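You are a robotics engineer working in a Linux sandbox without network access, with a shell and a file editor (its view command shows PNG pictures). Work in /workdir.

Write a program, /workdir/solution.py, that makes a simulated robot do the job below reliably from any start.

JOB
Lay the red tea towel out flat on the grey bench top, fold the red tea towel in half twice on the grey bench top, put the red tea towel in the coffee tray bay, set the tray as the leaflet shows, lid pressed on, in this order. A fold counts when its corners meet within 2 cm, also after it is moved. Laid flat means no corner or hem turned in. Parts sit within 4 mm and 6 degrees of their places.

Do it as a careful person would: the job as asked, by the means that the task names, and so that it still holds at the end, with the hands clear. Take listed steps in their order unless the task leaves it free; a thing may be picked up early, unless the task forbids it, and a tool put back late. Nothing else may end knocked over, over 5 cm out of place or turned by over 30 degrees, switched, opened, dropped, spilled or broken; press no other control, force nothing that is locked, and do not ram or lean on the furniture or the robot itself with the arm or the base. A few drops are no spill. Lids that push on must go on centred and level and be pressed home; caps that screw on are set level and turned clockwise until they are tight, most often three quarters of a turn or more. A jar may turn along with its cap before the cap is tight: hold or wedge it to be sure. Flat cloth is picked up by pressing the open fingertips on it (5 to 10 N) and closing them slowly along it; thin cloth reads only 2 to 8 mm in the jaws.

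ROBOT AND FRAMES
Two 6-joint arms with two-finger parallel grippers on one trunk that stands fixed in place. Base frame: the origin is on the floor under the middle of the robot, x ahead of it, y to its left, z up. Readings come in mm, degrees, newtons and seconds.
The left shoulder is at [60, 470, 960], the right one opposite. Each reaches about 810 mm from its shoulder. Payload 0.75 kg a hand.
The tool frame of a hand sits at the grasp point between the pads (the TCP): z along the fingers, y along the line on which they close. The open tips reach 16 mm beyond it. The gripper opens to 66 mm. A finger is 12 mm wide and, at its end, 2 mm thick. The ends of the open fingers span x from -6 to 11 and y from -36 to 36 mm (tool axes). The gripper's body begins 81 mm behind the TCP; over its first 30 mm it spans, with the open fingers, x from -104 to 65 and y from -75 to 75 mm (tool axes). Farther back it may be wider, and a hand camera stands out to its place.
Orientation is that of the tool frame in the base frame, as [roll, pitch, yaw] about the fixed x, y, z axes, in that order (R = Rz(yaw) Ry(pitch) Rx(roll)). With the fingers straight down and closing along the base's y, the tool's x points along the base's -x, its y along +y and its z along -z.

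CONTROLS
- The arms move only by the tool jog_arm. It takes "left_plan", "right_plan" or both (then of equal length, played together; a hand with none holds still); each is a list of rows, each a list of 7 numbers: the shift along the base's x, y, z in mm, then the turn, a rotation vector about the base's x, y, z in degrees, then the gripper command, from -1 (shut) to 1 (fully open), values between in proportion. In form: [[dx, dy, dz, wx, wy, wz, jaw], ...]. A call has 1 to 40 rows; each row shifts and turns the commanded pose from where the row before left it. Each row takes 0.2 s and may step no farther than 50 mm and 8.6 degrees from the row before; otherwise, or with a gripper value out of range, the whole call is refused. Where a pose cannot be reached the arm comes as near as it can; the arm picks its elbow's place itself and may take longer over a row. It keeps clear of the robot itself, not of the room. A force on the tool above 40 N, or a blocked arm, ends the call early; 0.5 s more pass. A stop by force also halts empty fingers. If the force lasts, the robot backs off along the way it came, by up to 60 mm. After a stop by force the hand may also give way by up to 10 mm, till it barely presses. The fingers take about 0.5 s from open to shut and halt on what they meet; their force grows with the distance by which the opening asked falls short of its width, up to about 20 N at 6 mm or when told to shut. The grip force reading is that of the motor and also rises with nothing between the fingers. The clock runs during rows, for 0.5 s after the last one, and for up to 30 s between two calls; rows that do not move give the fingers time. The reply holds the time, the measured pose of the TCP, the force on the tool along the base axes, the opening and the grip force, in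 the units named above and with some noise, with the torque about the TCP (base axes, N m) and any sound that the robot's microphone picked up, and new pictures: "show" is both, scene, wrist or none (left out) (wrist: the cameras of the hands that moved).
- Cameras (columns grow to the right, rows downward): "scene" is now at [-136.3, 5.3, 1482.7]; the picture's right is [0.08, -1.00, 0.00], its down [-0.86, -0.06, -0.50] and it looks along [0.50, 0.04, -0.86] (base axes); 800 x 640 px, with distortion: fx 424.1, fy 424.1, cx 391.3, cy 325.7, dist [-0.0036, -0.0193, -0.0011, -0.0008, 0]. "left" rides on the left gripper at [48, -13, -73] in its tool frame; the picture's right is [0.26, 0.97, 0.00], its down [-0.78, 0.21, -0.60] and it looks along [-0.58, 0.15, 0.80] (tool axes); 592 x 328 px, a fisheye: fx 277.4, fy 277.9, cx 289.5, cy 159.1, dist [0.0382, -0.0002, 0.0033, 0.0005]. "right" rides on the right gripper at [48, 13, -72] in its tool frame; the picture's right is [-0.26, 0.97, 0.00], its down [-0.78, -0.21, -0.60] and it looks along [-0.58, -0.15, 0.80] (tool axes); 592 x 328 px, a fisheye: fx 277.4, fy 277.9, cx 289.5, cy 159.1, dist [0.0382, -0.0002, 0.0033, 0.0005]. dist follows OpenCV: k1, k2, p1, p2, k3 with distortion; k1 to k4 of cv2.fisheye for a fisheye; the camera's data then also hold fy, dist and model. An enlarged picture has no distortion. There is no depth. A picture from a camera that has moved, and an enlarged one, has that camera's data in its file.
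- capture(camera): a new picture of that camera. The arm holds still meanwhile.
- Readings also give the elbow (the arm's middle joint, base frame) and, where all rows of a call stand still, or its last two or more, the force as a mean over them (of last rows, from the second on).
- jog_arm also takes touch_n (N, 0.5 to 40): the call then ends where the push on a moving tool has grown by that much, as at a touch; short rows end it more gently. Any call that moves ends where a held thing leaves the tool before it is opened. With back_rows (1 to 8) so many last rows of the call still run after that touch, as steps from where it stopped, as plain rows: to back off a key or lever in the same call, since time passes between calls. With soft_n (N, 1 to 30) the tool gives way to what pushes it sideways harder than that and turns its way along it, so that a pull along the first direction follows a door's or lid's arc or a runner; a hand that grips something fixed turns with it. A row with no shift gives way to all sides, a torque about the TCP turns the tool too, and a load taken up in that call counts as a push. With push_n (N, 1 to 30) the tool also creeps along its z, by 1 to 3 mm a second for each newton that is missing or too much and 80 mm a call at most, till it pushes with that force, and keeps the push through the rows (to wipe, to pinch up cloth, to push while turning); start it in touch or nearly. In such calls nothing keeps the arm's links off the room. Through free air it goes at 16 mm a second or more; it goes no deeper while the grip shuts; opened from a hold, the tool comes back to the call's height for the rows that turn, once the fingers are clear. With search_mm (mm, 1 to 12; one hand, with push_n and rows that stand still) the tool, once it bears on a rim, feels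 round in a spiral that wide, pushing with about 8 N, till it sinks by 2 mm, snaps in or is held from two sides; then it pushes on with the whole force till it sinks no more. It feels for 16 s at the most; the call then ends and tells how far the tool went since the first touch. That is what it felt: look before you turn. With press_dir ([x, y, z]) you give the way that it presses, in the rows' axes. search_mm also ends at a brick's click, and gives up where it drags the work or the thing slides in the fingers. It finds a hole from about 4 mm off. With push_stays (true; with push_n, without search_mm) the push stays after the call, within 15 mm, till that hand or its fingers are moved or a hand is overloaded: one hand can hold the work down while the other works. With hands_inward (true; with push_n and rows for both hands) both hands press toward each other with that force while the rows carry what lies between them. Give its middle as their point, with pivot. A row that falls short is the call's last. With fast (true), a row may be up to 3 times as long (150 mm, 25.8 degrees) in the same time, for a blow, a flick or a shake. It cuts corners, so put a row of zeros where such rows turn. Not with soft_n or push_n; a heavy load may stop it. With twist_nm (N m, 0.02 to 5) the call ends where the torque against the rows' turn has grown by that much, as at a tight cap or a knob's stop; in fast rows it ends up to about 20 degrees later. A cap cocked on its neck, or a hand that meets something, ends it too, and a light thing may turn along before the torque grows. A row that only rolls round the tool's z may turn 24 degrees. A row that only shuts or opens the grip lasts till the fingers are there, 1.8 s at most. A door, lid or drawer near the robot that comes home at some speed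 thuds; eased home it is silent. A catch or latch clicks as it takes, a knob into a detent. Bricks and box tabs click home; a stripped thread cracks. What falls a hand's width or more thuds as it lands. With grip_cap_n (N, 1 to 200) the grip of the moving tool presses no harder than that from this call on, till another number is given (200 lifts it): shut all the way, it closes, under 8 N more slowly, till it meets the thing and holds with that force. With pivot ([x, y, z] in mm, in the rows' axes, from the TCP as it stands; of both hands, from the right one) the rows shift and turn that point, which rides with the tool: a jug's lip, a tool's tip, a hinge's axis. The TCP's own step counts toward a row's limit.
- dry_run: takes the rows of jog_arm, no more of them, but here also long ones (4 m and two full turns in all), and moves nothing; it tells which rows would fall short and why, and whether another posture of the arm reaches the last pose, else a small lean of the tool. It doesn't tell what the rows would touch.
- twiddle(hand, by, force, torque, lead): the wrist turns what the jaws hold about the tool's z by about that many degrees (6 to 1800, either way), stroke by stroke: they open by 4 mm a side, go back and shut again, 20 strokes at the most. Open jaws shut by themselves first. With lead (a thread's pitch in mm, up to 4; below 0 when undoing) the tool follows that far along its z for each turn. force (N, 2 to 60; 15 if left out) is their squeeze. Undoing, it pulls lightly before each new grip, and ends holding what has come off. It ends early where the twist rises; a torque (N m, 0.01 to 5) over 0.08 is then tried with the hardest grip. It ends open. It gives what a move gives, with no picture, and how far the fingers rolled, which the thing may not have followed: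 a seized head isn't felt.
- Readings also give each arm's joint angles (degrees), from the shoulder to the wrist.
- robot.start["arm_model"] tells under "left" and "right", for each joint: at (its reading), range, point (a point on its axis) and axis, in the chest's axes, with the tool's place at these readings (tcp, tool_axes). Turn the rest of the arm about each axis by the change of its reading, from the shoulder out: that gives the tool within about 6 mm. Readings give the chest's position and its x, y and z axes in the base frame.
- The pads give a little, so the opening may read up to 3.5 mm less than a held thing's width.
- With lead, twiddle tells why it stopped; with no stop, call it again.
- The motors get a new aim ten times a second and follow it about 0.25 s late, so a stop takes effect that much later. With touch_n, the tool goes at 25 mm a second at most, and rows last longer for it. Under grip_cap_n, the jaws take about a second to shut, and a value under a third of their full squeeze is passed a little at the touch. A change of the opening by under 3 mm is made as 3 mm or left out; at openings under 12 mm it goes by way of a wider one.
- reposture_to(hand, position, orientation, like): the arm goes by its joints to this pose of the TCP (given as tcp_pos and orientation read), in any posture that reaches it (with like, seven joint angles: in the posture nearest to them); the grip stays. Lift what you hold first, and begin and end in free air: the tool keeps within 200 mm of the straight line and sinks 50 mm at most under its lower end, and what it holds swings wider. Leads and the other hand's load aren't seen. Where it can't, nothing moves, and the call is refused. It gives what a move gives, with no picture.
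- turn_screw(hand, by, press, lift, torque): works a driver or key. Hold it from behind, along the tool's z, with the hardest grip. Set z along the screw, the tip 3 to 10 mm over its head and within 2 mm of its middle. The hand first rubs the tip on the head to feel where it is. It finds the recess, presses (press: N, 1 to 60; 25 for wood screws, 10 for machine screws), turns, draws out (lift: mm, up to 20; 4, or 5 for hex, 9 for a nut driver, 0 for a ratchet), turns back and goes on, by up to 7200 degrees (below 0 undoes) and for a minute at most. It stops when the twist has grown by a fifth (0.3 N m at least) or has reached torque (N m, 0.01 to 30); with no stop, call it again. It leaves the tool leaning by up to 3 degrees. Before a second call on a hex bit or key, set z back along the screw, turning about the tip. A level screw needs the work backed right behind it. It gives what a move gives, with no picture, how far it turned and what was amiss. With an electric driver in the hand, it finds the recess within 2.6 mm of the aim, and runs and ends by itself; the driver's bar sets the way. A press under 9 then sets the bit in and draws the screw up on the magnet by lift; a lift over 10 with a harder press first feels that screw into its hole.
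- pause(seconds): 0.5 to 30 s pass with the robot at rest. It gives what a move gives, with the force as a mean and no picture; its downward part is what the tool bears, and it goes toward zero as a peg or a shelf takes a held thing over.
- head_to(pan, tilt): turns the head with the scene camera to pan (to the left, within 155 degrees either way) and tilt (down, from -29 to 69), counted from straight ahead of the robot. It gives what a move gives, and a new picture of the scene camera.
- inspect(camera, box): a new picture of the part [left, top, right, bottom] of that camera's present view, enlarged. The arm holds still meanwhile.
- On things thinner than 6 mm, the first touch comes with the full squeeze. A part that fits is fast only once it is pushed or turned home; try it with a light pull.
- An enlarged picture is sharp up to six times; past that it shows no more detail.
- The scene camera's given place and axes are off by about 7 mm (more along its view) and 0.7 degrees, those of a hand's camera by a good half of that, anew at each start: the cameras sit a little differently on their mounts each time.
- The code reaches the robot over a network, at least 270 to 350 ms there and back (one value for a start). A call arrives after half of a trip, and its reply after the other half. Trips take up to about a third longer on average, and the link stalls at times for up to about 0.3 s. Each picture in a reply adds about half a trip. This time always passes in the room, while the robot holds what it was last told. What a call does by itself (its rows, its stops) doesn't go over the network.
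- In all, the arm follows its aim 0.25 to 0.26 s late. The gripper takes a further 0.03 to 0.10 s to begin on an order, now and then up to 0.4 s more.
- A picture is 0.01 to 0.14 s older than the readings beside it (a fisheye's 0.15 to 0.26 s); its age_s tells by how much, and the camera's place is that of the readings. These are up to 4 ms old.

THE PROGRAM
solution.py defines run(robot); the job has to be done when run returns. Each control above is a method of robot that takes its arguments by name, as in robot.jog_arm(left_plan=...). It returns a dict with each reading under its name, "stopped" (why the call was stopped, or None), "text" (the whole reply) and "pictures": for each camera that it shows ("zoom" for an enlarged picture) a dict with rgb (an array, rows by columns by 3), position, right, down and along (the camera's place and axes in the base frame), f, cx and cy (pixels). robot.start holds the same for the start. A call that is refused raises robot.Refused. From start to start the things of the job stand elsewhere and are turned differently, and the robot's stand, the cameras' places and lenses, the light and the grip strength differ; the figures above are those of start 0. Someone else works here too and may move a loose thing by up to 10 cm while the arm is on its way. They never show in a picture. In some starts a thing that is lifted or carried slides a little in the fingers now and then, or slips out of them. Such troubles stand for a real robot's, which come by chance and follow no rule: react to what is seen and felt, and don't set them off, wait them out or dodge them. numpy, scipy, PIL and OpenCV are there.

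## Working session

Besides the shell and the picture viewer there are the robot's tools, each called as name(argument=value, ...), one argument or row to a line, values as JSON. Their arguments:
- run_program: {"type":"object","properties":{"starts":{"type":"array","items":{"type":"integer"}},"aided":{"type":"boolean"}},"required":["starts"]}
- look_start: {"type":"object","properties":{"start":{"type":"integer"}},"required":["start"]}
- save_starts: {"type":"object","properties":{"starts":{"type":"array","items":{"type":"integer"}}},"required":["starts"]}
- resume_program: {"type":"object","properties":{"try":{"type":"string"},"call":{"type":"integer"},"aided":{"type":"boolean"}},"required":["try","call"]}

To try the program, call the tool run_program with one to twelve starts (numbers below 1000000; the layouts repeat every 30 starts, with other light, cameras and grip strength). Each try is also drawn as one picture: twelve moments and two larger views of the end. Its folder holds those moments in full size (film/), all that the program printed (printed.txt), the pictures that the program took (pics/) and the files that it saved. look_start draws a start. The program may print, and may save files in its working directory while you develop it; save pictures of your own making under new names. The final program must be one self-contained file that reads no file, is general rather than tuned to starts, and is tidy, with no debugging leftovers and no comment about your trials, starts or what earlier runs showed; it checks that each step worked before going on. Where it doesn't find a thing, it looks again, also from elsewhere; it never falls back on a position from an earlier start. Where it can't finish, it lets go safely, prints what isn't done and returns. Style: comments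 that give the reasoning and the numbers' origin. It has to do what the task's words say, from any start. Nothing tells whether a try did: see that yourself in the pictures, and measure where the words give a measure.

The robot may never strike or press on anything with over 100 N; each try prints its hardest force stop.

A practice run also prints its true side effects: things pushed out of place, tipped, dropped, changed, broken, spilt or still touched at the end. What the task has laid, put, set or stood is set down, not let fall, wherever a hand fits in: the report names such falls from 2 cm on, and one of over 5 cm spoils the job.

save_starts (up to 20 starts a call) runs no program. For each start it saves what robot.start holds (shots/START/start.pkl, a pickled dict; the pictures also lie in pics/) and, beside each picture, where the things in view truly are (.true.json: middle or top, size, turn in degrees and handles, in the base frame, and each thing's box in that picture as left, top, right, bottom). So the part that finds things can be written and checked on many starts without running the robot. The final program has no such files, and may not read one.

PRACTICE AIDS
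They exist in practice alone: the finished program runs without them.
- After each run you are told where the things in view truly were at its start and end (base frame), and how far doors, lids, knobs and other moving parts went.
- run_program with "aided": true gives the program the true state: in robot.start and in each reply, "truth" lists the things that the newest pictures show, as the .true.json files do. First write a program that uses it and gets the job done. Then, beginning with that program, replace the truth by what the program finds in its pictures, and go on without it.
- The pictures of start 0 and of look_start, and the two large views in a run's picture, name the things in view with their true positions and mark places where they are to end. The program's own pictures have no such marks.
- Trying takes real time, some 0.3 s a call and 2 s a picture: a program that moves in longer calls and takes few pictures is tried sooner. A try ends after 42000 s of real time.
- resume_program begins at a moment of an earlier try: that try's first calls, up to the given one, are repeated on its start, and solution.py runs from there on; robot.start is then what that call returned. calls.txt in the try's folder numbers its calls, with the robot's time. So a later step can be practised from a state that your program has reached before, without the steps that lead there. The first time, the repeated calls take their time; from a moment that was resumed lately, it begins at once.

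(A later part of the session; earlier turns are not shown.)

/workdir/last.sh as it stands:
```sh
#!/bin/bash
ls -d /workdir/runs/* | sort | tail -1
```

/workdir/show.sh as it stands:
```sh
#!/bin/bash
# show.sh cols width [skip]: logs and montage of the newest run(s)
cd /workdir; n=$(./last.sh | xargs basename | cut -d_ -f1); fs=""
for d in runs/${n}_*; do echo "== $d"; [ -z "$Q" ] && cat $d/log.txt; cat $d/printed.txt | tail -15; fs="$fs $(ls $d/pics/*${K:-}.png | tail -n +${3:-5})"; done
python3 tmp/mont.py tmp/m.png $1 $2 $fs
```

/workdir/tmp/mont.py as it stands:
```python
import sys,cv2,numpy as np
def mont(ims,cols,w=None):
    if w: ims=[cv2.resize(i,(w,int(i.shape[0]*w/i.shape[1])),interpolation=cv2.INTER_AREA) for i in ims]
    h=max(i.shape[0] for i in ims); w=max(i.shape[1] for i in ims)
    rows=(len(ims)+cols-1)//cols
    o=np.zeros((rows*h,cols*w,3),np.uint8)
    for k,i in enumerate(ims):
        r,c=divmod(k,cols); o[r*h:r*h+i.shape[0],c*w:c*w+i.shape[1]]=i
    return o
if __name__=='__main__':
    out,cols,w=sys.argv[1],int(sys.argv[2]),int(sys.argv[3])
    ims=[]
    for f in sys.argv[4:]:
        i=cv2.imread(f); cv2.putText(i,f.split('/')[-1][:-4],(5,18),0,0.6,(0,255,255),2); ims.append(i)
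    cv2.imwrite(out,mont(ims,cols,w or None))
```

resume_program(
  try="runs/033_start2",
  call=127,
  aided=true,
)

```text
start 2: the program ran to its end; ended at 320 s after 22 calls; force stops 0; side effects: none; picture: runs/036_start2/film.png
truly, at the start (base frame, mm): red tea towel middle [332.0, 327.0, 761.0], its own corners [[353.0, 397.0, 743.0], [428.0, 305.0, 763.0], [341.0, 194.0, 741.0], [248.0, 415.0, 741.0]], 26% lying open; grey bench top top [575.0, 10.0, 740.0], turned -90.0 degrees; coffee tray bay top [395.0, -17.0, 745.0], turned -90.0 degrees; espresso cup middle [280.0, -345.0, 777.0], turned -94.0 degrees; espresso cup middle [364.0, -351.0, 777.0], turned -94.0 degrees; espresso cup middle [275.0, -429.0, 777.0], turned -94.0 degrees; espresso cup middle [345.0, -438.0, 777.0], turned 4.0 degrees; sugar pot middle [448.0, -356.0, 779.0], turned -94.0 degrees; milk flask middle [535.0, -395.0, 786.0], turned 73.0 degrees; sugar pot lid middle [455.0, -427.0, 762.0], turned 178.0 degrees; coffee tray middle [395.0, -100.0, 755.0], turned -90.0 degrees; crockery board middle [397.0, -395.0, 744.0], turned -94.0 degrees; leaflet middle [705.0, -180.0, 873.0], turned -90.0 degrees
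truly, at the end (base frame, mm): red tea towel middle [365.0, 102.0, 746.0], its own corners [[427.0, 208.0, 741.0], [402.0, 196.0, 741.0], [447.0, 174.0, 741.0], [431.0, 208.0, 741.0]], 28% lying open; grey bench top top [575.0, 10.0, 740.0], turned -90.0 degrees; coffee tray bay top [394.0, 513.0, 745.0], turned -91.0 degrees; espresso cup middle [280.0, -345.0, 777.0], turned -94.0 degrees; espresso cup middle [364.0, -351.0, 777.0], turned -94.0 degrees; espresso cup middle [275.0, -429.0, 777.0], turned -94.0 degrees; espresso cup middle [345.0, -438.0, 777.0], turned 4.0 degrees; sugar pot middle [448.0, -356.0, 779.0], turned -94.0 degrees; milk flask middle [535.0, -395.0, 786.0], turned 73.0 degrees; sugar pot lid middle [455.0, -427.0, 762.0], turned 178.0 degrees; coffee tray middle [392.0, 430.0, 755.0], turned -91.0 degrees; crockery board middle [397.0, -395.0, 744.0], turned -94.0 degrees
```

```bash
cd /workdir; K=zoom ./show.sh 3 520 3 | grep -v STOP.*torque
```

```text
== runs/036_start2
2 start towel ([[426, 170, 741], [407, -225, 741], [419, -225, 742], [429, 166, 744]], 760.0, 0.5)
  area 56 [([428, 175], 87, 5), ([289, 171], 93, 1), ([274, -220], 88, 3), ([414, -231], 94, 2)]
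   shift [ 1.5 -9. ] misfit 0.8 73
   level 4.2 [363.4 156.  758.5]
8 pinched in 10.2 s, off aim [ 7.3 -1.6  1.5] 290.4 l p [367.2 151.  758.5] F [-1.6 -0.2  9.6] w 7.3 3.1
9  towel ([[421, 182, 741], [411, -211, 741], [423, -209, 742], [424, 174, 768]], 768.0, 0.49)
call 9
10  295.8 l p [ 368.6  187.  1145.6] F [ 6.4 -5.   4.1] w 7.3 3.1
12  towel ([[412, 223, 1121], [420, 194, 757], [443, 174, 766], [415, 181, 1155]], 1155.0, 0.06)
13  303.8 l p [366.2 -45.2 916.6] F [-6.  10.9 -1.8] w 7.3 2.8
14  towel ([[413, -10, 893], [402, 196, 741], [447, 174, 741], [414, -51, 927]], 927.0, 0.34)
call 14
15  308.6 l p [368.2 154.  817.1] F [ 3.2 -4.8 -2.2] w 7.3 3.2
16  towel ([[419, 185, 791], [402, 196, 741], [447, 174, 741], [421, 165, 830]], 830.0, 0.26)
17  311.1 l p [367.2 156.9 774.7] F [ 0.2 -0.5  2.2] w 7.3 3.2
18  towel ([[413, 191, 748], [402, 196, 741], [447, 174, 741], [416, 179, 791]], 791.0, 0.27)
22  towel ([[427, 208, 741], [402, 196, 741], [447, 174, 741], [431, 208, 741]], 765.0, 0.28)
call 22
```

View /workdir/tmp/m.png

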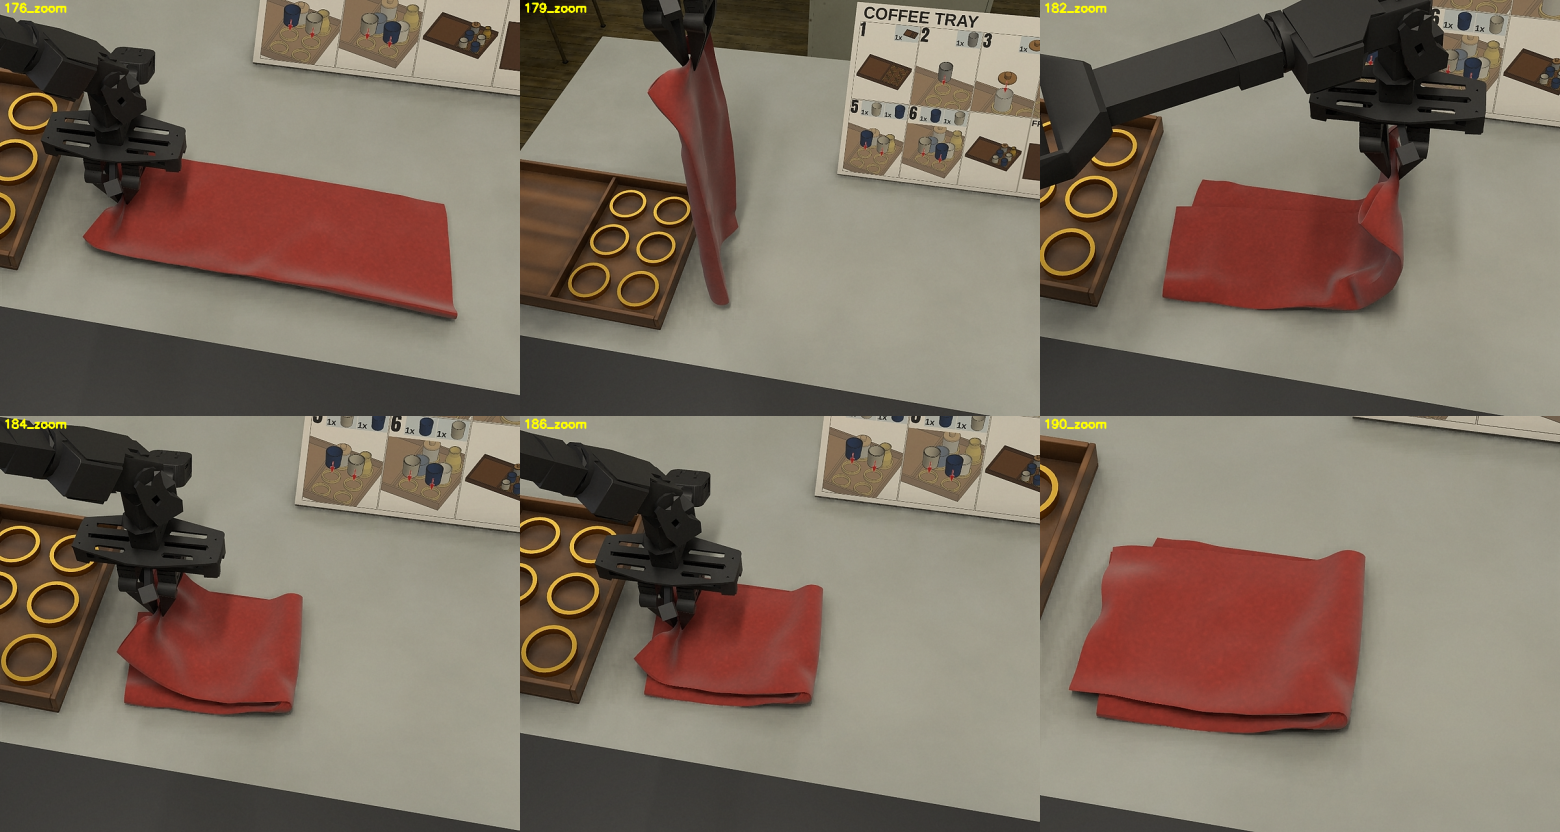

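```bash
cd /workdir && ls dev runs | head -100 && cat b.sh show.sh
```

```text
dev:
core.py
dbg.py
e.py
lay.py
lib0.py
towel.py
towel_old.py
vis.py
wrap.py

runs:
003_start0
003_start1
004_start0
005_start0
005_start1
006_start0
007_start0
008_start0
008_start10
008_start2
009_start0
009_start2
010_start2
010_start3
010_start7
011_start0
011_start2
012_start2
013_start2
014_start2
015_start2
016_start2
017_start2
018_start2
018_start3
019_start2
020_start2
021_start0
021_start16
021_start2
021_start3
022_start2
023_start2
024_start2
025_start2
026_start2
027_start2
028_start2
029_start2
030_start2
031_start2
032_start2
033_start2
034_start2
035_start2
036_start2
#!/bin/bash
cd /workdir; cat "$@" > solution.py && python3 -m py_compile solution.py && echo built
#!/bin/bash
# show.sh cols width [skip]: logs and montage of the newest run(s)
cd /workdir; n=$(./last.sh | xargs basename | cut -d_ -f1); fs=""
for d in runs/${n}_*; do echo "== $d"; [ -z "$Q" ] && cat $d/log.txt; cat $d/printed.txt | tail -15; fs="$fs $(ls $d/pics/*${K:-}.png | tail -n +${3:-5})"; done
python3 tmp/mont.py tmp/m.png $1 $2 $fs
```

```bash
cd /workdir && cat dev/core.py
```

```text
import cv2
import numpy as np
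from scipy import ndimage
from scipy.optimize import least_squares
from scipy.spatial import cKDTree
from scipy.spatial.transform import Rotation

# ---------------------------------------------------------------------------
# Geometry (mm, degrees, base frame)
# ---------------------------------------------------------------------------

UP = np.array([0.0, 0.0, 1.0])


def vec(*a):
    return np.array(a, float)


def unit(v):
    v = np.asarray(v, float)
    return v / (np.linalg.norm(v) + 1e-12)


def flat(v):
    return vec(v[0], v[1], 0)


def at_height(p, z):
    return vec(p[0], p[1], z)


def dist(a, b):
    """Distance as seen from above."""
    return float(np.hypot(a[0] - b[0], a[1] - b[1]))


def heading(v):
    return float(np.degrees(np.arctan2(v[1], v[0])))


def toward(deg):
    return vec(np.cos(np.radians(deg)), np.sin(np.radians(deg)), 0)


def wrap(deg):
    return (deg + 180) % 360 - 180


def turn(axis, deg):
    return Rotation.from_rotvec(unit(axis) * deg, degrees=True).as_matrix()


def about_y(deg):
    return turn([0, 1, 0], deg)


def about_z(deg):
    return turn(UP, deg)


def rotation_vector(R):
    return Rotation.from_matrix(R).as_rotvec(degrees=True)


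def between(R0, R1, t):
    return Rotation.from_rotvec(rotation_vector(R1 @ R0.T) * t, degrees=True).as_matrix() @ R0


def down(camera_side):
    """Fingers straight down, the hand camera (tool x) toward the given heading."""
    return about_z(camera_side + 180) @ about_y(180)


def leaning(R, way, deg):
    """R with the fingertips swung toward the horizontal direction `way`."""
    return turn(np.cross(flat(way), UP), deg) @ R


# ---------------------------------------------------------------------------
# Cameras
# ---------------------------------------------------------------------------

class View:
    """One picture with the geometry of the camera that took it."""

    def __init__(self, pic):
        self.rgb = np.ascontiguousarray(pic["rgb"])
        self.position = np.array(pic["position"], float)
        self.axes = np.column_stack([pic["right"], pic["down"], pic["along"]]).astype(float)
        self.f = vec(pic["f"], pic.get("fy", pic["f"]))
        self.centre = vec(pic["cx"], pic["cy"])
        self.k = np.array(pic.get("dist", np.zeros(5)), float)
        self.fisheye = pic.get("model") == "fisheye"

    def _bend(self, xy):
        x, y = xy[..., 0], xy[..., 1]
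        k1, k2, p1, p2, k3 = self.k
        r2 = x * x + y * y
        s = 1 + r2 * (k1 + r2 * (k2 + r2 * k3))
        return np.stack([x * s + 2 * p1 * x * y + p2 * (r2 + 2 * x * x),
                         y * s + p1 * (r2 + 2 * y * y) + 2 * p2 * x * y], -1)

    def _spread(self, t):
        return 1 + sum(k * t ** (2 * i + 2) for i, k in enumerate(self.k))

    def pixel(self, points):
        d = (np.asarray(points, float) - self.position) @ self.axes
        if self.fisheye:
            r = np.hypot(d[..., 0], d[..., 1]) + 1e-9
            t = np.arctan2(r, d[..., 2])
            xy = d[..., :2] * (t * self._spread(t) / r)[..., None]
        else:
            xy = self._bend(d[..., :2] / np.maximum(d[..., 2:], 1e-3))
        return self.centre + self.f * xy

    def ray(self, uv):
        seen = (np.asarray(uv, float) - self.centre) / self.f
        if self.fisheye:
            r = np.linalg.norm(seen, axis=-1, keepdims=True) + 1e-9
            t = r
            for _ in range(6):
                t = r / self._spread(t)
            d = np.concatenate([seen / r * np.sin(t), np.cos(t)], -1)
        else:
            xy = seen
            for _ in range(6):
                xy = xy + seen - self._bend(xy)
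            d = np.concatenate([xy, np.ones_like(xy[..., :1])], -1)
            d /= np.linalg.norm(d, axis=-1, keepdims=True)
        return d @ self.axes.T

    def on_level(self, uv, z):
        d = self.ray(uv)
        return self.position + d * ((z - self.position[2]) / np.minimum(d[..., 2], -1e-3))[..., None]


# ---------------------------------------------------------------------------
# Arms
# ---------------------------------------------------------------------------

# Link lengths and the upper arm's crank, as robot.start["arm_model"] gives them.
UPPER_ARM, FOREARM, HAND, CRANK = 305.9, 300.0, 200.0, 11.31
TIP = 16.0          # the fingertips reach this far beyond the TCP
FULL_WIDTH = 66.0
# Half the play that friction leaves between aim and reading in waist, shoulder and elbow.
PLAY = vec(0.25, 0.58, 0.48)


class Arm:
    """One arm. Every move is planned from the measured pose, with the joints' play taken up."""

    def __init__(self, bot, name):
        self.bot, self.name = bot, name
        self.side = 1 if name == "left" else -1
        self.shoulder = vec(60, 470 * self.side, 960)
        self.slack = np.zeros(3)    # the side of its play on which each joint rests, -1 to 1
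        self.press = 0.0            # how far the command lies below a surface that the hand bears on
        self.jaw = 1.0 if self.width > 30 else -1.0

    p = property(lambda self: np.array(self.bot.now[self.name + "_tcp_pos"], float))
    R = property(lambda self: Rotation.from_euler("xyz", self.bot.now[self.name + "_orientation"], degrees=True).as_matrix())
    width = property(lambda self: self.bot.now[self.name + "_gripper_width"])
    force = property(lambda self: np.array(self.bot.now[self.name + "_ft_force"], float))

    def bearing(self, p):
        return heading(np.asarray(p) - self.shoulder)

    def radial(self, p, pitch, roll=0):
        """The tool in the arm's own plane: pitch 0 is level, 90 down; roll 0 has the camera below."""
        return about_z(self.bearing(p)) @ about_y(90 + pitch) @ about_z(roll)

    def joints(self, p, R):
        """Waist, shoulder, elbow, forearm roll, wrist pitch and wrist roll for a pose."""
        w = p - HAND * R[:, 2] - self.shoulder
        d = min(np.linalg.norm(w), UPPER_ARM + FOREARM - 0.01)
        lift = np.degrees(np.arccos((UPPER_ARM ** 2 + d * d - FOREARM ** 2) / (2 * UPPER_ARM * d)))
        bend = np.degrees(np.arccos((d * d - UPPER_ARM ** 2 - FOREARM ** 2) / (2 * UPPER_ARM * FOREARM)))
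        waist = heading(w)
        shoulder = np.degrees(np.arctan2(np.hypot(w[0], w[1]), w[2])) - lift - CRANK
        M = (about_z(waist) @ about_y(shoulder + bend + CRANK)).T @ R
        pitch, roll = np.degrees(np.arccos(np.clip(M[2, 2], -1, 1))), heading(M[:, 2])
        N = (about_z(roll) @ about_y(pitch)).T @ M
        return vec(waist, shoulder, bend + CRANK, roll, pitch, heading(N[:, 0]))

    def pose(self, q):
        waist = about_z(q[0])
        fore = waist @ about_y(q[1] + q[2])
        R = fore @ about_z(q[3]) @ about_y(q[4]) @ about_z(q[5])
        upper = waist @ about_y(q[1] + CRANK)
        return self.shoulder + UPPER_ARM * upper[:, 2] + FOREARM * fore[:, 2] + HAND * R[:, 2], R

    def reaches(self, p, R):
        """True with a few degrees in hand at the shoulder (70), elbow and wrist (126, 175) limits."""
        q = self.joints(p, R)
        return q[1] < 66 and q[2] > 28 and abs(q[3]) < 168 and 8 < q[4] < 121 and abs(q[5]) < 168

    def _aim(self, p, R, slack):
        """The command that brings the arm to rest at a pose, given its sag and its play."""
        q = self.joints(p, R)
        q[:3] += vec(0, -0.0022 * dist(p, self.shoulder), -0.5) + PLAY * slack
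        return self.pose(q)

    def aims(self, way):
        """Commands for the present pose and for each (p, R) of a way."""
        p0, R0 = self.p, self.R
        out = [self._aim(p0 - self.press * UP, R0, self.slack)]
        self.press = 0.0
        for p, R in way:
            p, R = np.asarray(p, float), R0 if R is None else R
            t = 1 - min(1.0, 15 / (np.linalg.norm(p - p0) + 1e-6))
            change = (self.joints(p, R) - self.joints(p0 + (p - p0) * t, between(R0, R, t)))[:3]
            self.slack = np.where(np.abs(change) > 0.09, np.sign(change), self.slack)
            out.append(self._aim(p, R, self.slack))
            p0, R0 = p, R
        return out

    def arc(self, p, R, n=8, start=None):
        """Waypoints along which all joints turn evenly, so that the wrist never flips."""
        q0, q1 = self.joints(*(start or (self.p, self.R))), self.joints(p, R)
        return [self.pose(q0 + (q1 - q0) * t) for t in np.linspace(0, 1, n + 1)[1:]]

    def move(self, *way, **how):
        return self.bot.move({self: way}, **how)

    def go(self, p, R=None, **how):
        return self.move((p, R), **how)

    def bear(self, p, R, **how):
        """Aim at a pose below a surface: the soft arm then presses with about 1.3 N for each mm."""
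        reply = self.go(p, R, **how)
        self.press = 0.0 if reply["stopped"] else max(0.0, self.p[2] - p[2])
        return reply

    def settle(self, p, R, within=1.5, tries=4, **how):
        """Go to a pose and correct until the reading agrees with it."""
        for _ in range(tries):
            self.go(p, R, **how)
            if np.linalg.norm(self.p - p) < within:
                break

    def rows(self, rows, **options):
        self.jaw = rows[-1][6]
        return self.bot.call("jog_arm", **{self.name + "_plan": np.array(rows, float).tolist()}, **options)

    def grip(self, width, **options):
        return self.rows([[0, 0, 0, 0, 0, 0, jaw_for(width)]], **options)

    def swing(self, p, R, **how):
        return self.move(*self.arc(p, R), **how)

    def look(self):
        return View(self.bot.call("capture", camera=self.name)["pictures"][self.name])


def jaw_for(width):
    return float(np.clip(2 * width / FULL_WIDTH - 1, -1, 1))


class Bot:
    """The robot with its latest readings."""

    def __init__(self, robot):
        self.robot = robot
        self.now = dict(robot.start)
        self.scene = View(robot.start["pictures"]["scene"]) if "scene" in robot.start.get("pictures", {}) else None
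        self.left, self.right = Arm(self, "left"), Arm(self, "right")

    def call(self, control, **arguments):
        reply = getattr(self.robot, control)(**arguments)
        self.now.update(reply)
        if "scene" in reply.get("pictures", {}):
            self.scene = View(reply["pictures"]["scene"])
        return reply

    def move(self, ways, step=35, twist=7.5, width=None, **options):
        """Move one arm or both in step through their waypoints; `step` is mm per 0.2 s row."""
        aims = {arm: arm.aims(way) for arm, way in ways.items()}
        plans = {arm: [] for arm in ways}
        for i in range(len(next(iter(ways.values())))):
            legs = {arm: np.concatenate([a[i + 1][0] - a[i][0], rotation_vector(a[i + 1][1] @ a[i][1].T)])
                    for arm, a in aims.items()}
            n = int(np.ceil(max(max(np.linalg.norm(leg[:3]) / step, np.linalg.norm(leg[3:]) / twist, 1)
                                for leg in legs.values())))
            for arm, leg in legs.items():
                if width is not None:
                    arm.jaw = jaw_for(width)
                plans[arm] += [(leg / n).tolist() + [arm.jaw]] * n
        for first in range(0, len(next(iter(plans.values()))), 40):
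            reply = self.call("jog_arm", **{arm.name + "_plan": rows[first:first + 40] for arm, rows in plans.items()},
                              **options)
            if reply["stopped"]:
                break
        return reply

    def zoom(self, point, size):
        """An enlarged picture, `size` scene pixels wide, around a point."""
        rows, columns = self.scene.rgb.shape[:2]
        half = np.minimum(vec(size, 0.8 * size), vec(columns, rows)) / 2
        middle = np.clip(self.scene.pixel(point), half, vec(columns, rows) - half)
        box = [int(a) for a in (*(middle - half), *(middle + half))]
        return View(self.call("inspect", camera="scene", box=box)["pictures"]["zoom"])
```

```bash
cd /workdir && cat dev/towel.py dev/dbg.py dev/lay.py dev/wrap.py
```

```text
# ---------------------------------------------------------------------------
# The towel
# ---------------------------------------------------------------------------

BENCH = 740.0
HELD = 0.8


def red(view):
    """Red cloth: green and blue both far under red and close to each other, unlike wood."""
    r, g, b = np.moveaxis(cv2.GaussianBlur(view.rgb, (0, 0), 0.8).astype(np.float32) + 4, -1, 0)
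    mask = (r - g > 0.17 * r) & (np.abs(g - b) < 0.33 * (r - g)) & (r > 35)
    return cv2.morphologyEx(mask.astype(np.uint8), cv2.MORPH_OPEN, np.ones((3, 3), np.uint8))


def outlines(mask, least=150):
    """Outlines of the patches of a mask, the largest first."""
    found = cv2.findContours(mask, cv2.RETR_EXTERNAL, cv2.CHAIN_APPROX_NONE)[0]
    return [c[:, 0].astype(float) for c in sorted(found, key=cv2.contourArea, reverse=True)
            if cv2.contourArea(c) >= least]


def meet(origins, rays):
    """The point nearest to some rays, and by how much the farthest of them misses it."""
    across = [np.eye(3) - np.outer(d, d) for d in rays]
    point = np.linalg.solve(sum(across), sum(A @ o for A, o in zip(across, origins)))
    return point, max(np.linalg.norm(A @ (point - o)) for A, o in zip(across, origins))


def hanging_outline(view, plumb):
    """The outline of the hanging towel, on the upright plane through `plumb` that faces the camera."""
    facing = unit(flat(plumb - view.position))
    for outline in outlines(red(view)):
        d = view.ray(outline)
        points = view.position + d * ((plumb - view.position) @ facing / np.maximum(d @ facing, 0.05))[:, None]
        if np.hypot(*(points - plumb)[:, :2].T).min() < 90:
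            return points
    return None


def lowest(points):
    return points[points[:, 2] < points[:, 2].min() + 1].mean(0)



class Corner:
    """A vertex of the towel's outline with the directions of the two edges that leave it."""

    def __init__(self, ring, i):
        n = len(ring)
        self.index, self.tip = i, ring[i]
        self.legs, middles = [], []
        for way in (1, -1):
            leg = ring[(i + way * np.arange(5, 28)) % n]
            along = np.linalg.svd(leg - leg.mean(0))[2][0]
            self.legs.append(along * np.sign(along @ (leg[-1] - leg[0])))
            middles.append(leg.mean(0))
        self.angle = float(np.degrees(np.arccos(np.clip(self.legs[0] @ self.legs[1], -1, 1))))
        self.inward = unit(sum(self.legs))
        self.point = self.tip
        if 40 < self.angle < 140:
            self.point = meet(middles, self.legs)[0]
        self.blunt = dist(self.point, self.tip)


class Spread:
    """The towel as it lies on the bench: its outline, a point every 2 mm, and the corners of that."""

    def __init__(self, view):
        outline = view.on_level(outlines(red(view))[0], BENCH + 2)
        outline = ndimage.gaussian_filter1d(outline, 1.5, axis=0, mode="wrap")
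        run = np.concatenate([[0], np.cumsum(np.linalg.norm(np.diff(outline, axis=0), axis=1))])
        ring = np.column_stack([np.interp(np.arange(0, run[-1], 2), run, outline[:, k]) for k in range(3)])
        self.area = cv2.contourArea(ring[:, :2].astype(np.float32), oriented=True)
        self.ring = ring = ring if self.area > 0 else ring[::-1]
        self.area = abs(self.area)
        back, on = ring - np.roll(ring, 12, 0), np.roll(ring, -12, 0) - ring
        bend = np.degrees(np.arctan2(np.cross(back, on)[:, 2], (back * on).sum(1)))
        peaks = (bend == ndimage.maximum_filter1d(bend, 25, mode="wrap")) & (bend > 35)
        self.corners = [Corner(ring, i) for i in np.flatnonzero(peaks)]


def seen_shift(view, spread, spot):
    """By how much the outline near a spot lies elsewhere in a hand's picture than in the scene's."""
    mask = red(view)
    clear = cv2.erode((view.rgb.max(2) > 75).astype(np.uint8) | mask, np.ones((9, 9), np.uint8), borderValue=0)
    edge = np.concatenate(outlines(mask) or [np.zeros((0, 2))])
    edge = view.on_level(edge[clear[edge[:, 1].astype(int), edge[:, 0].astype(int)] > 0], BENCH + 2)
    edge = edge[np.hypot(*(edge - spot)[:, :2].T) < 75][::3, :2]
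    if len(edge) < 20:
        return None
    tree = cKDTree(spread.ring[:, :2])
    shifts = np.mgrid[-30:31:1.5, -30:31:1.5].reshape(2, -1).T
    misfit = np.minimum(tree.query(edge[None] - shifts[:, None], distance_upper_bound=6)[0], 6).mean(1)
    best = np.argmin(misfit + 0.01 * np.hypot(*shifts.T))
    L('   shift',shifts[best],'misfit %.1f'%misfit[best],len(edge))
    return flat(shifts[best]) if misfit[best] < 3.5 else None


def upright(arm, spot, closing, later=0):
    """Fingers closing along a level direction, leaning about it only as far as the reach demands."""
    side = heading(closing) + 90
    if abs(wrap(side + later / 2 - arm.bearing(spot))) < 90:
        side += 180
    outward = toward(side) * np.sign(toward(side) @ (spot - arm.shoulder))
    for lean in range(0, 46, 5):
        R = leaning(down(side), outward, lean)
        if arm.reaches(at_height(spot, BENCH + 10) - TIP * R[:, 2], R):
            return R
    return None


def travel(arm, p, R, height=880):
    """A way to a pose: straight up to a height that clears everything on the bench, across, and down."""
    start = at_height(arm.p, max(arm.p[2], height)), arm.R
    return [start, *arm.arc(at_height(p, max(p[2], height)), R, start=start), (p, R)]


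def pinch(bot, grasps, spread=None, width=58, more=0.07, later=0, known=None):
    """Pinch up cloth; grasps is {arm: (spot, level direction from the outer to the inner finger)}."""
    aims = {}
    for arm, (spot, inward) in grasps.items():
        R = upright(arm, spot, inward, later)
        aims[arm] = at_height(spot, BENCH + 1) - TIP * R[:, 2], leaning(R, inward, -9)
    bot.move({arm: travel(arm, p + 45 * UP, R) for arm, (p, R) in aims.items()}, width=width, step=45)
    shifts = known or {arm: seen_shift(arm.look(), spread, grasps[arm][0]) if spread else vec(0, 0, 0) for arm in aims}
    if any(shift is None for shift in shifts.values()):
        return None
    bot.move({arm: [(p + shifts[arm] + h * UP, R) for h in (25, 9)] for arm, (p, R) in aims.items()}, step=12)
    press = dict(push_n=6, press_dir=[0, 0, -1])
    t=bot.now['clock']
    for arm in aims:
        axis = np.cross(grasps[arm][1], UP)
        rows = [[0, 0, 0, 0, 0, 0, arm.jaw]] * 6
        arm.rows(rows, **press)
        arm.rows([[0, 0, 0, *(0.8 * axis), arm.jaw]] * 23, twist_nm=0.15, **press)
        L('   level %.1f'%(rotation_vector(arm.R@aims[arm][1].T)@axis-9),arm.p)
        jaws = [arm.jaw] * 4 + list(np.linspace(arm.jaw, -1, 9)[1:]) + [-1] * 2
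        arm.rows([[0, 0, 0, *(more * axis), jaw] for jaw in jaws], **press)
        st(arm,'pinched in %.1f s, off aim %s'%(bot.now['clock']-t,arm.p-aims[arm][0]-shifts[arm]))
    return shifts if all(arm.width > HELD for arm in aims) else None


def hold_pose(arm):
    p = vec(350, 30 * arm.side, 1480)
    return p, arm.radial(p, -15)


def catch_pose(arm, p):
    return about_z(-20 * arm.side) @ arm.radial(p, -25, 180)


def wait_pose(arm):
    p = at_height(arm.shoulder + 420 * toward(-38 * arm.side), 1150)
    return p, catch_pose(arm, p)


def catch(bot, arm, holder):
    """Take the lowest corner of the hanging towel."""
    plumb = holder.p
    bot.call("pause", seconds=1)
    points = hanging_outline(bot.zoom(at_height(plumb, 1130), 380), plumb)
    tip = at_height(plumb, lowest(points)[2]); L('scene tip',lowest(points))
    R = catch_pose(arm, tip)
    ahead = unit(flat(R[:, 2]))
    across = np.cross(UP, ahead)
    origins, rays = [], []
    for side in (-1, 1):
        arm.go(tip - 105 * ahead + 55 * side * across, R, width=FULL_WIDTH)
        view = arm.look()
        origins.append(view.position)
        rays.append(unit(lowest(hanging_outline(view, tip)) - view.position))
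    tip, miss = meet(origins, rays)
    C=corners(bot); L('tip',tip,'miss %.1f'%miss,'true',C[np.argmin(C[:,2])],'length %.0f'%(plumb[2]-tip[2]))
    arm.go(tip - 50 * ahead - 22 * UP, R)
    points = hanging_outline(arm.look(), tip)
    low = lowest(points)
    band = points[(np.abs(points[:, 2] - low[2] - 22) < 3) & (np.hypot(*(points - low)[:, :2].T) < 70)] @ across
    grasp = low + across * ((band.min() + band.max()) / 2 - low @ across) + 20 * UP - 4 * ahead
    L('low',low,'width %.0f'%np.ptp(band),'grasp',grasp)
    arm.move((grasp - 45 * UP - 30 * ahead, R), (grasp - 45 * UP, R), (grasp - 15 * UP, R), step=20)
    arm.go(grasp, R, step=8); arm.look()
    arm.grip(0); st(arm,'caught'); arm.look(); C=corners(bot); L('  corner in tool',(C[np.argmin(C[:,2])]-arm.p)@arm.R)
    if arm.width > HELD:
        return plumb[2] - tip[2]
    arm.grip(FULL_WIDTH)
    arm.go(tip - 105 * ahead - 30 * UP, R)
    return None



def park_pose(arm):
    p = vec(330, 560 * arm.side, 1060)
    return p, down(arm.bearing(p) + 180)


def park(bot, *arms):
    bot.move({arm: [(at_height(arm.p, max(arm.p[2], 900)), None)]
              + arm.arc(*park_pose(arm), start=(at_height(arm.p, max(arm.p[2], 900)), arm.R)) for arm in arms}, step=45)


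def tilted(arm, p, R, lean):
    return p, leaning(R, toward(arm.bearing(p)), lean)


def hem_spot(corner, leg, along=30, inside=12):
    """A pinch across a hem next to its corner: where, and the line of closing."""
    e = corner.legs[leg]
    n = np.cross(UP, e) * np.sign(np.cross(UP, e) @ corner.inward)
    return corner.point + along * e + inside * n, n

import pickle
np.set_printoptions(precision=1,suppress=True,linewidth=170)
_f=open('log.txt','w'); _n=[0]
def L(*a): print(*a,file=_f,flush=True)
_call=Bot.call
def _c(self,control,**k):
    r=_call(self,control,**k); _n[0]+=1
    if r.get('stopped'): L('   STOP',_n[0],r['stopped'][:100])
    for l in r['text'].split('\n'):
        if 'sound' in l or 'short' in l: L('   ',_n[0],l[:140])
    return r
Bot.call=_c
def st(a,tag=''): L(_n[0],tag,a.bot.now['clock'],a.name[0],'p',a.p,'F',a.force,'w',a.width,a.bot.now[a.name+'_grasp_force'])
def towel(b):
    t=[x for x in b.now.get('truth',[]) if x['name']=='red tea towel']
    return t[0] if t else None
def pt(b,tag=''):
    t=towel(b); L(_n[0],tag,'towel',t and (np.array(t['own_corners']).astype(int).tolist(),t['top_z'],t['lies_open']))
def corners(b): return np.array(towel(b)['own_corners'],float)
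def thing(b,n): return [x for x in b.now['truth'] if x['name']==n][0]
def look(b,tag,yc=-30):
    v=b.zoom(vec(430,yc,740),400); s=Spread(v); pt(b,tag)
    L('  area %.0f'%(s.area/1000),[(c.point[:2].astype(int).tolist(),int(c.angle),int(c.blunt)) for c in s.corners]); return s
def quad(s):
    c=sorted(s.corners,key=lambda c:c.point[0]); n=sorted(c[:2],key=lambda c:-c.point[1]); f=sorted(c[-2:],key=lambda c:-c.point[1])
    return [k.point for k in (n[0],n[1],f[0],f[1])]
def fit(a,p,R):
    for lean in range(0,60,3):
        if a.reaches(*tilted(a,p,R,lean)): break
    return tilted(a,p,R,lean)
_run=run
def run(robot):
    try: _run(robot)
    except Exception:
        import traceback; L(traceback.format_exc()[-900:])
```

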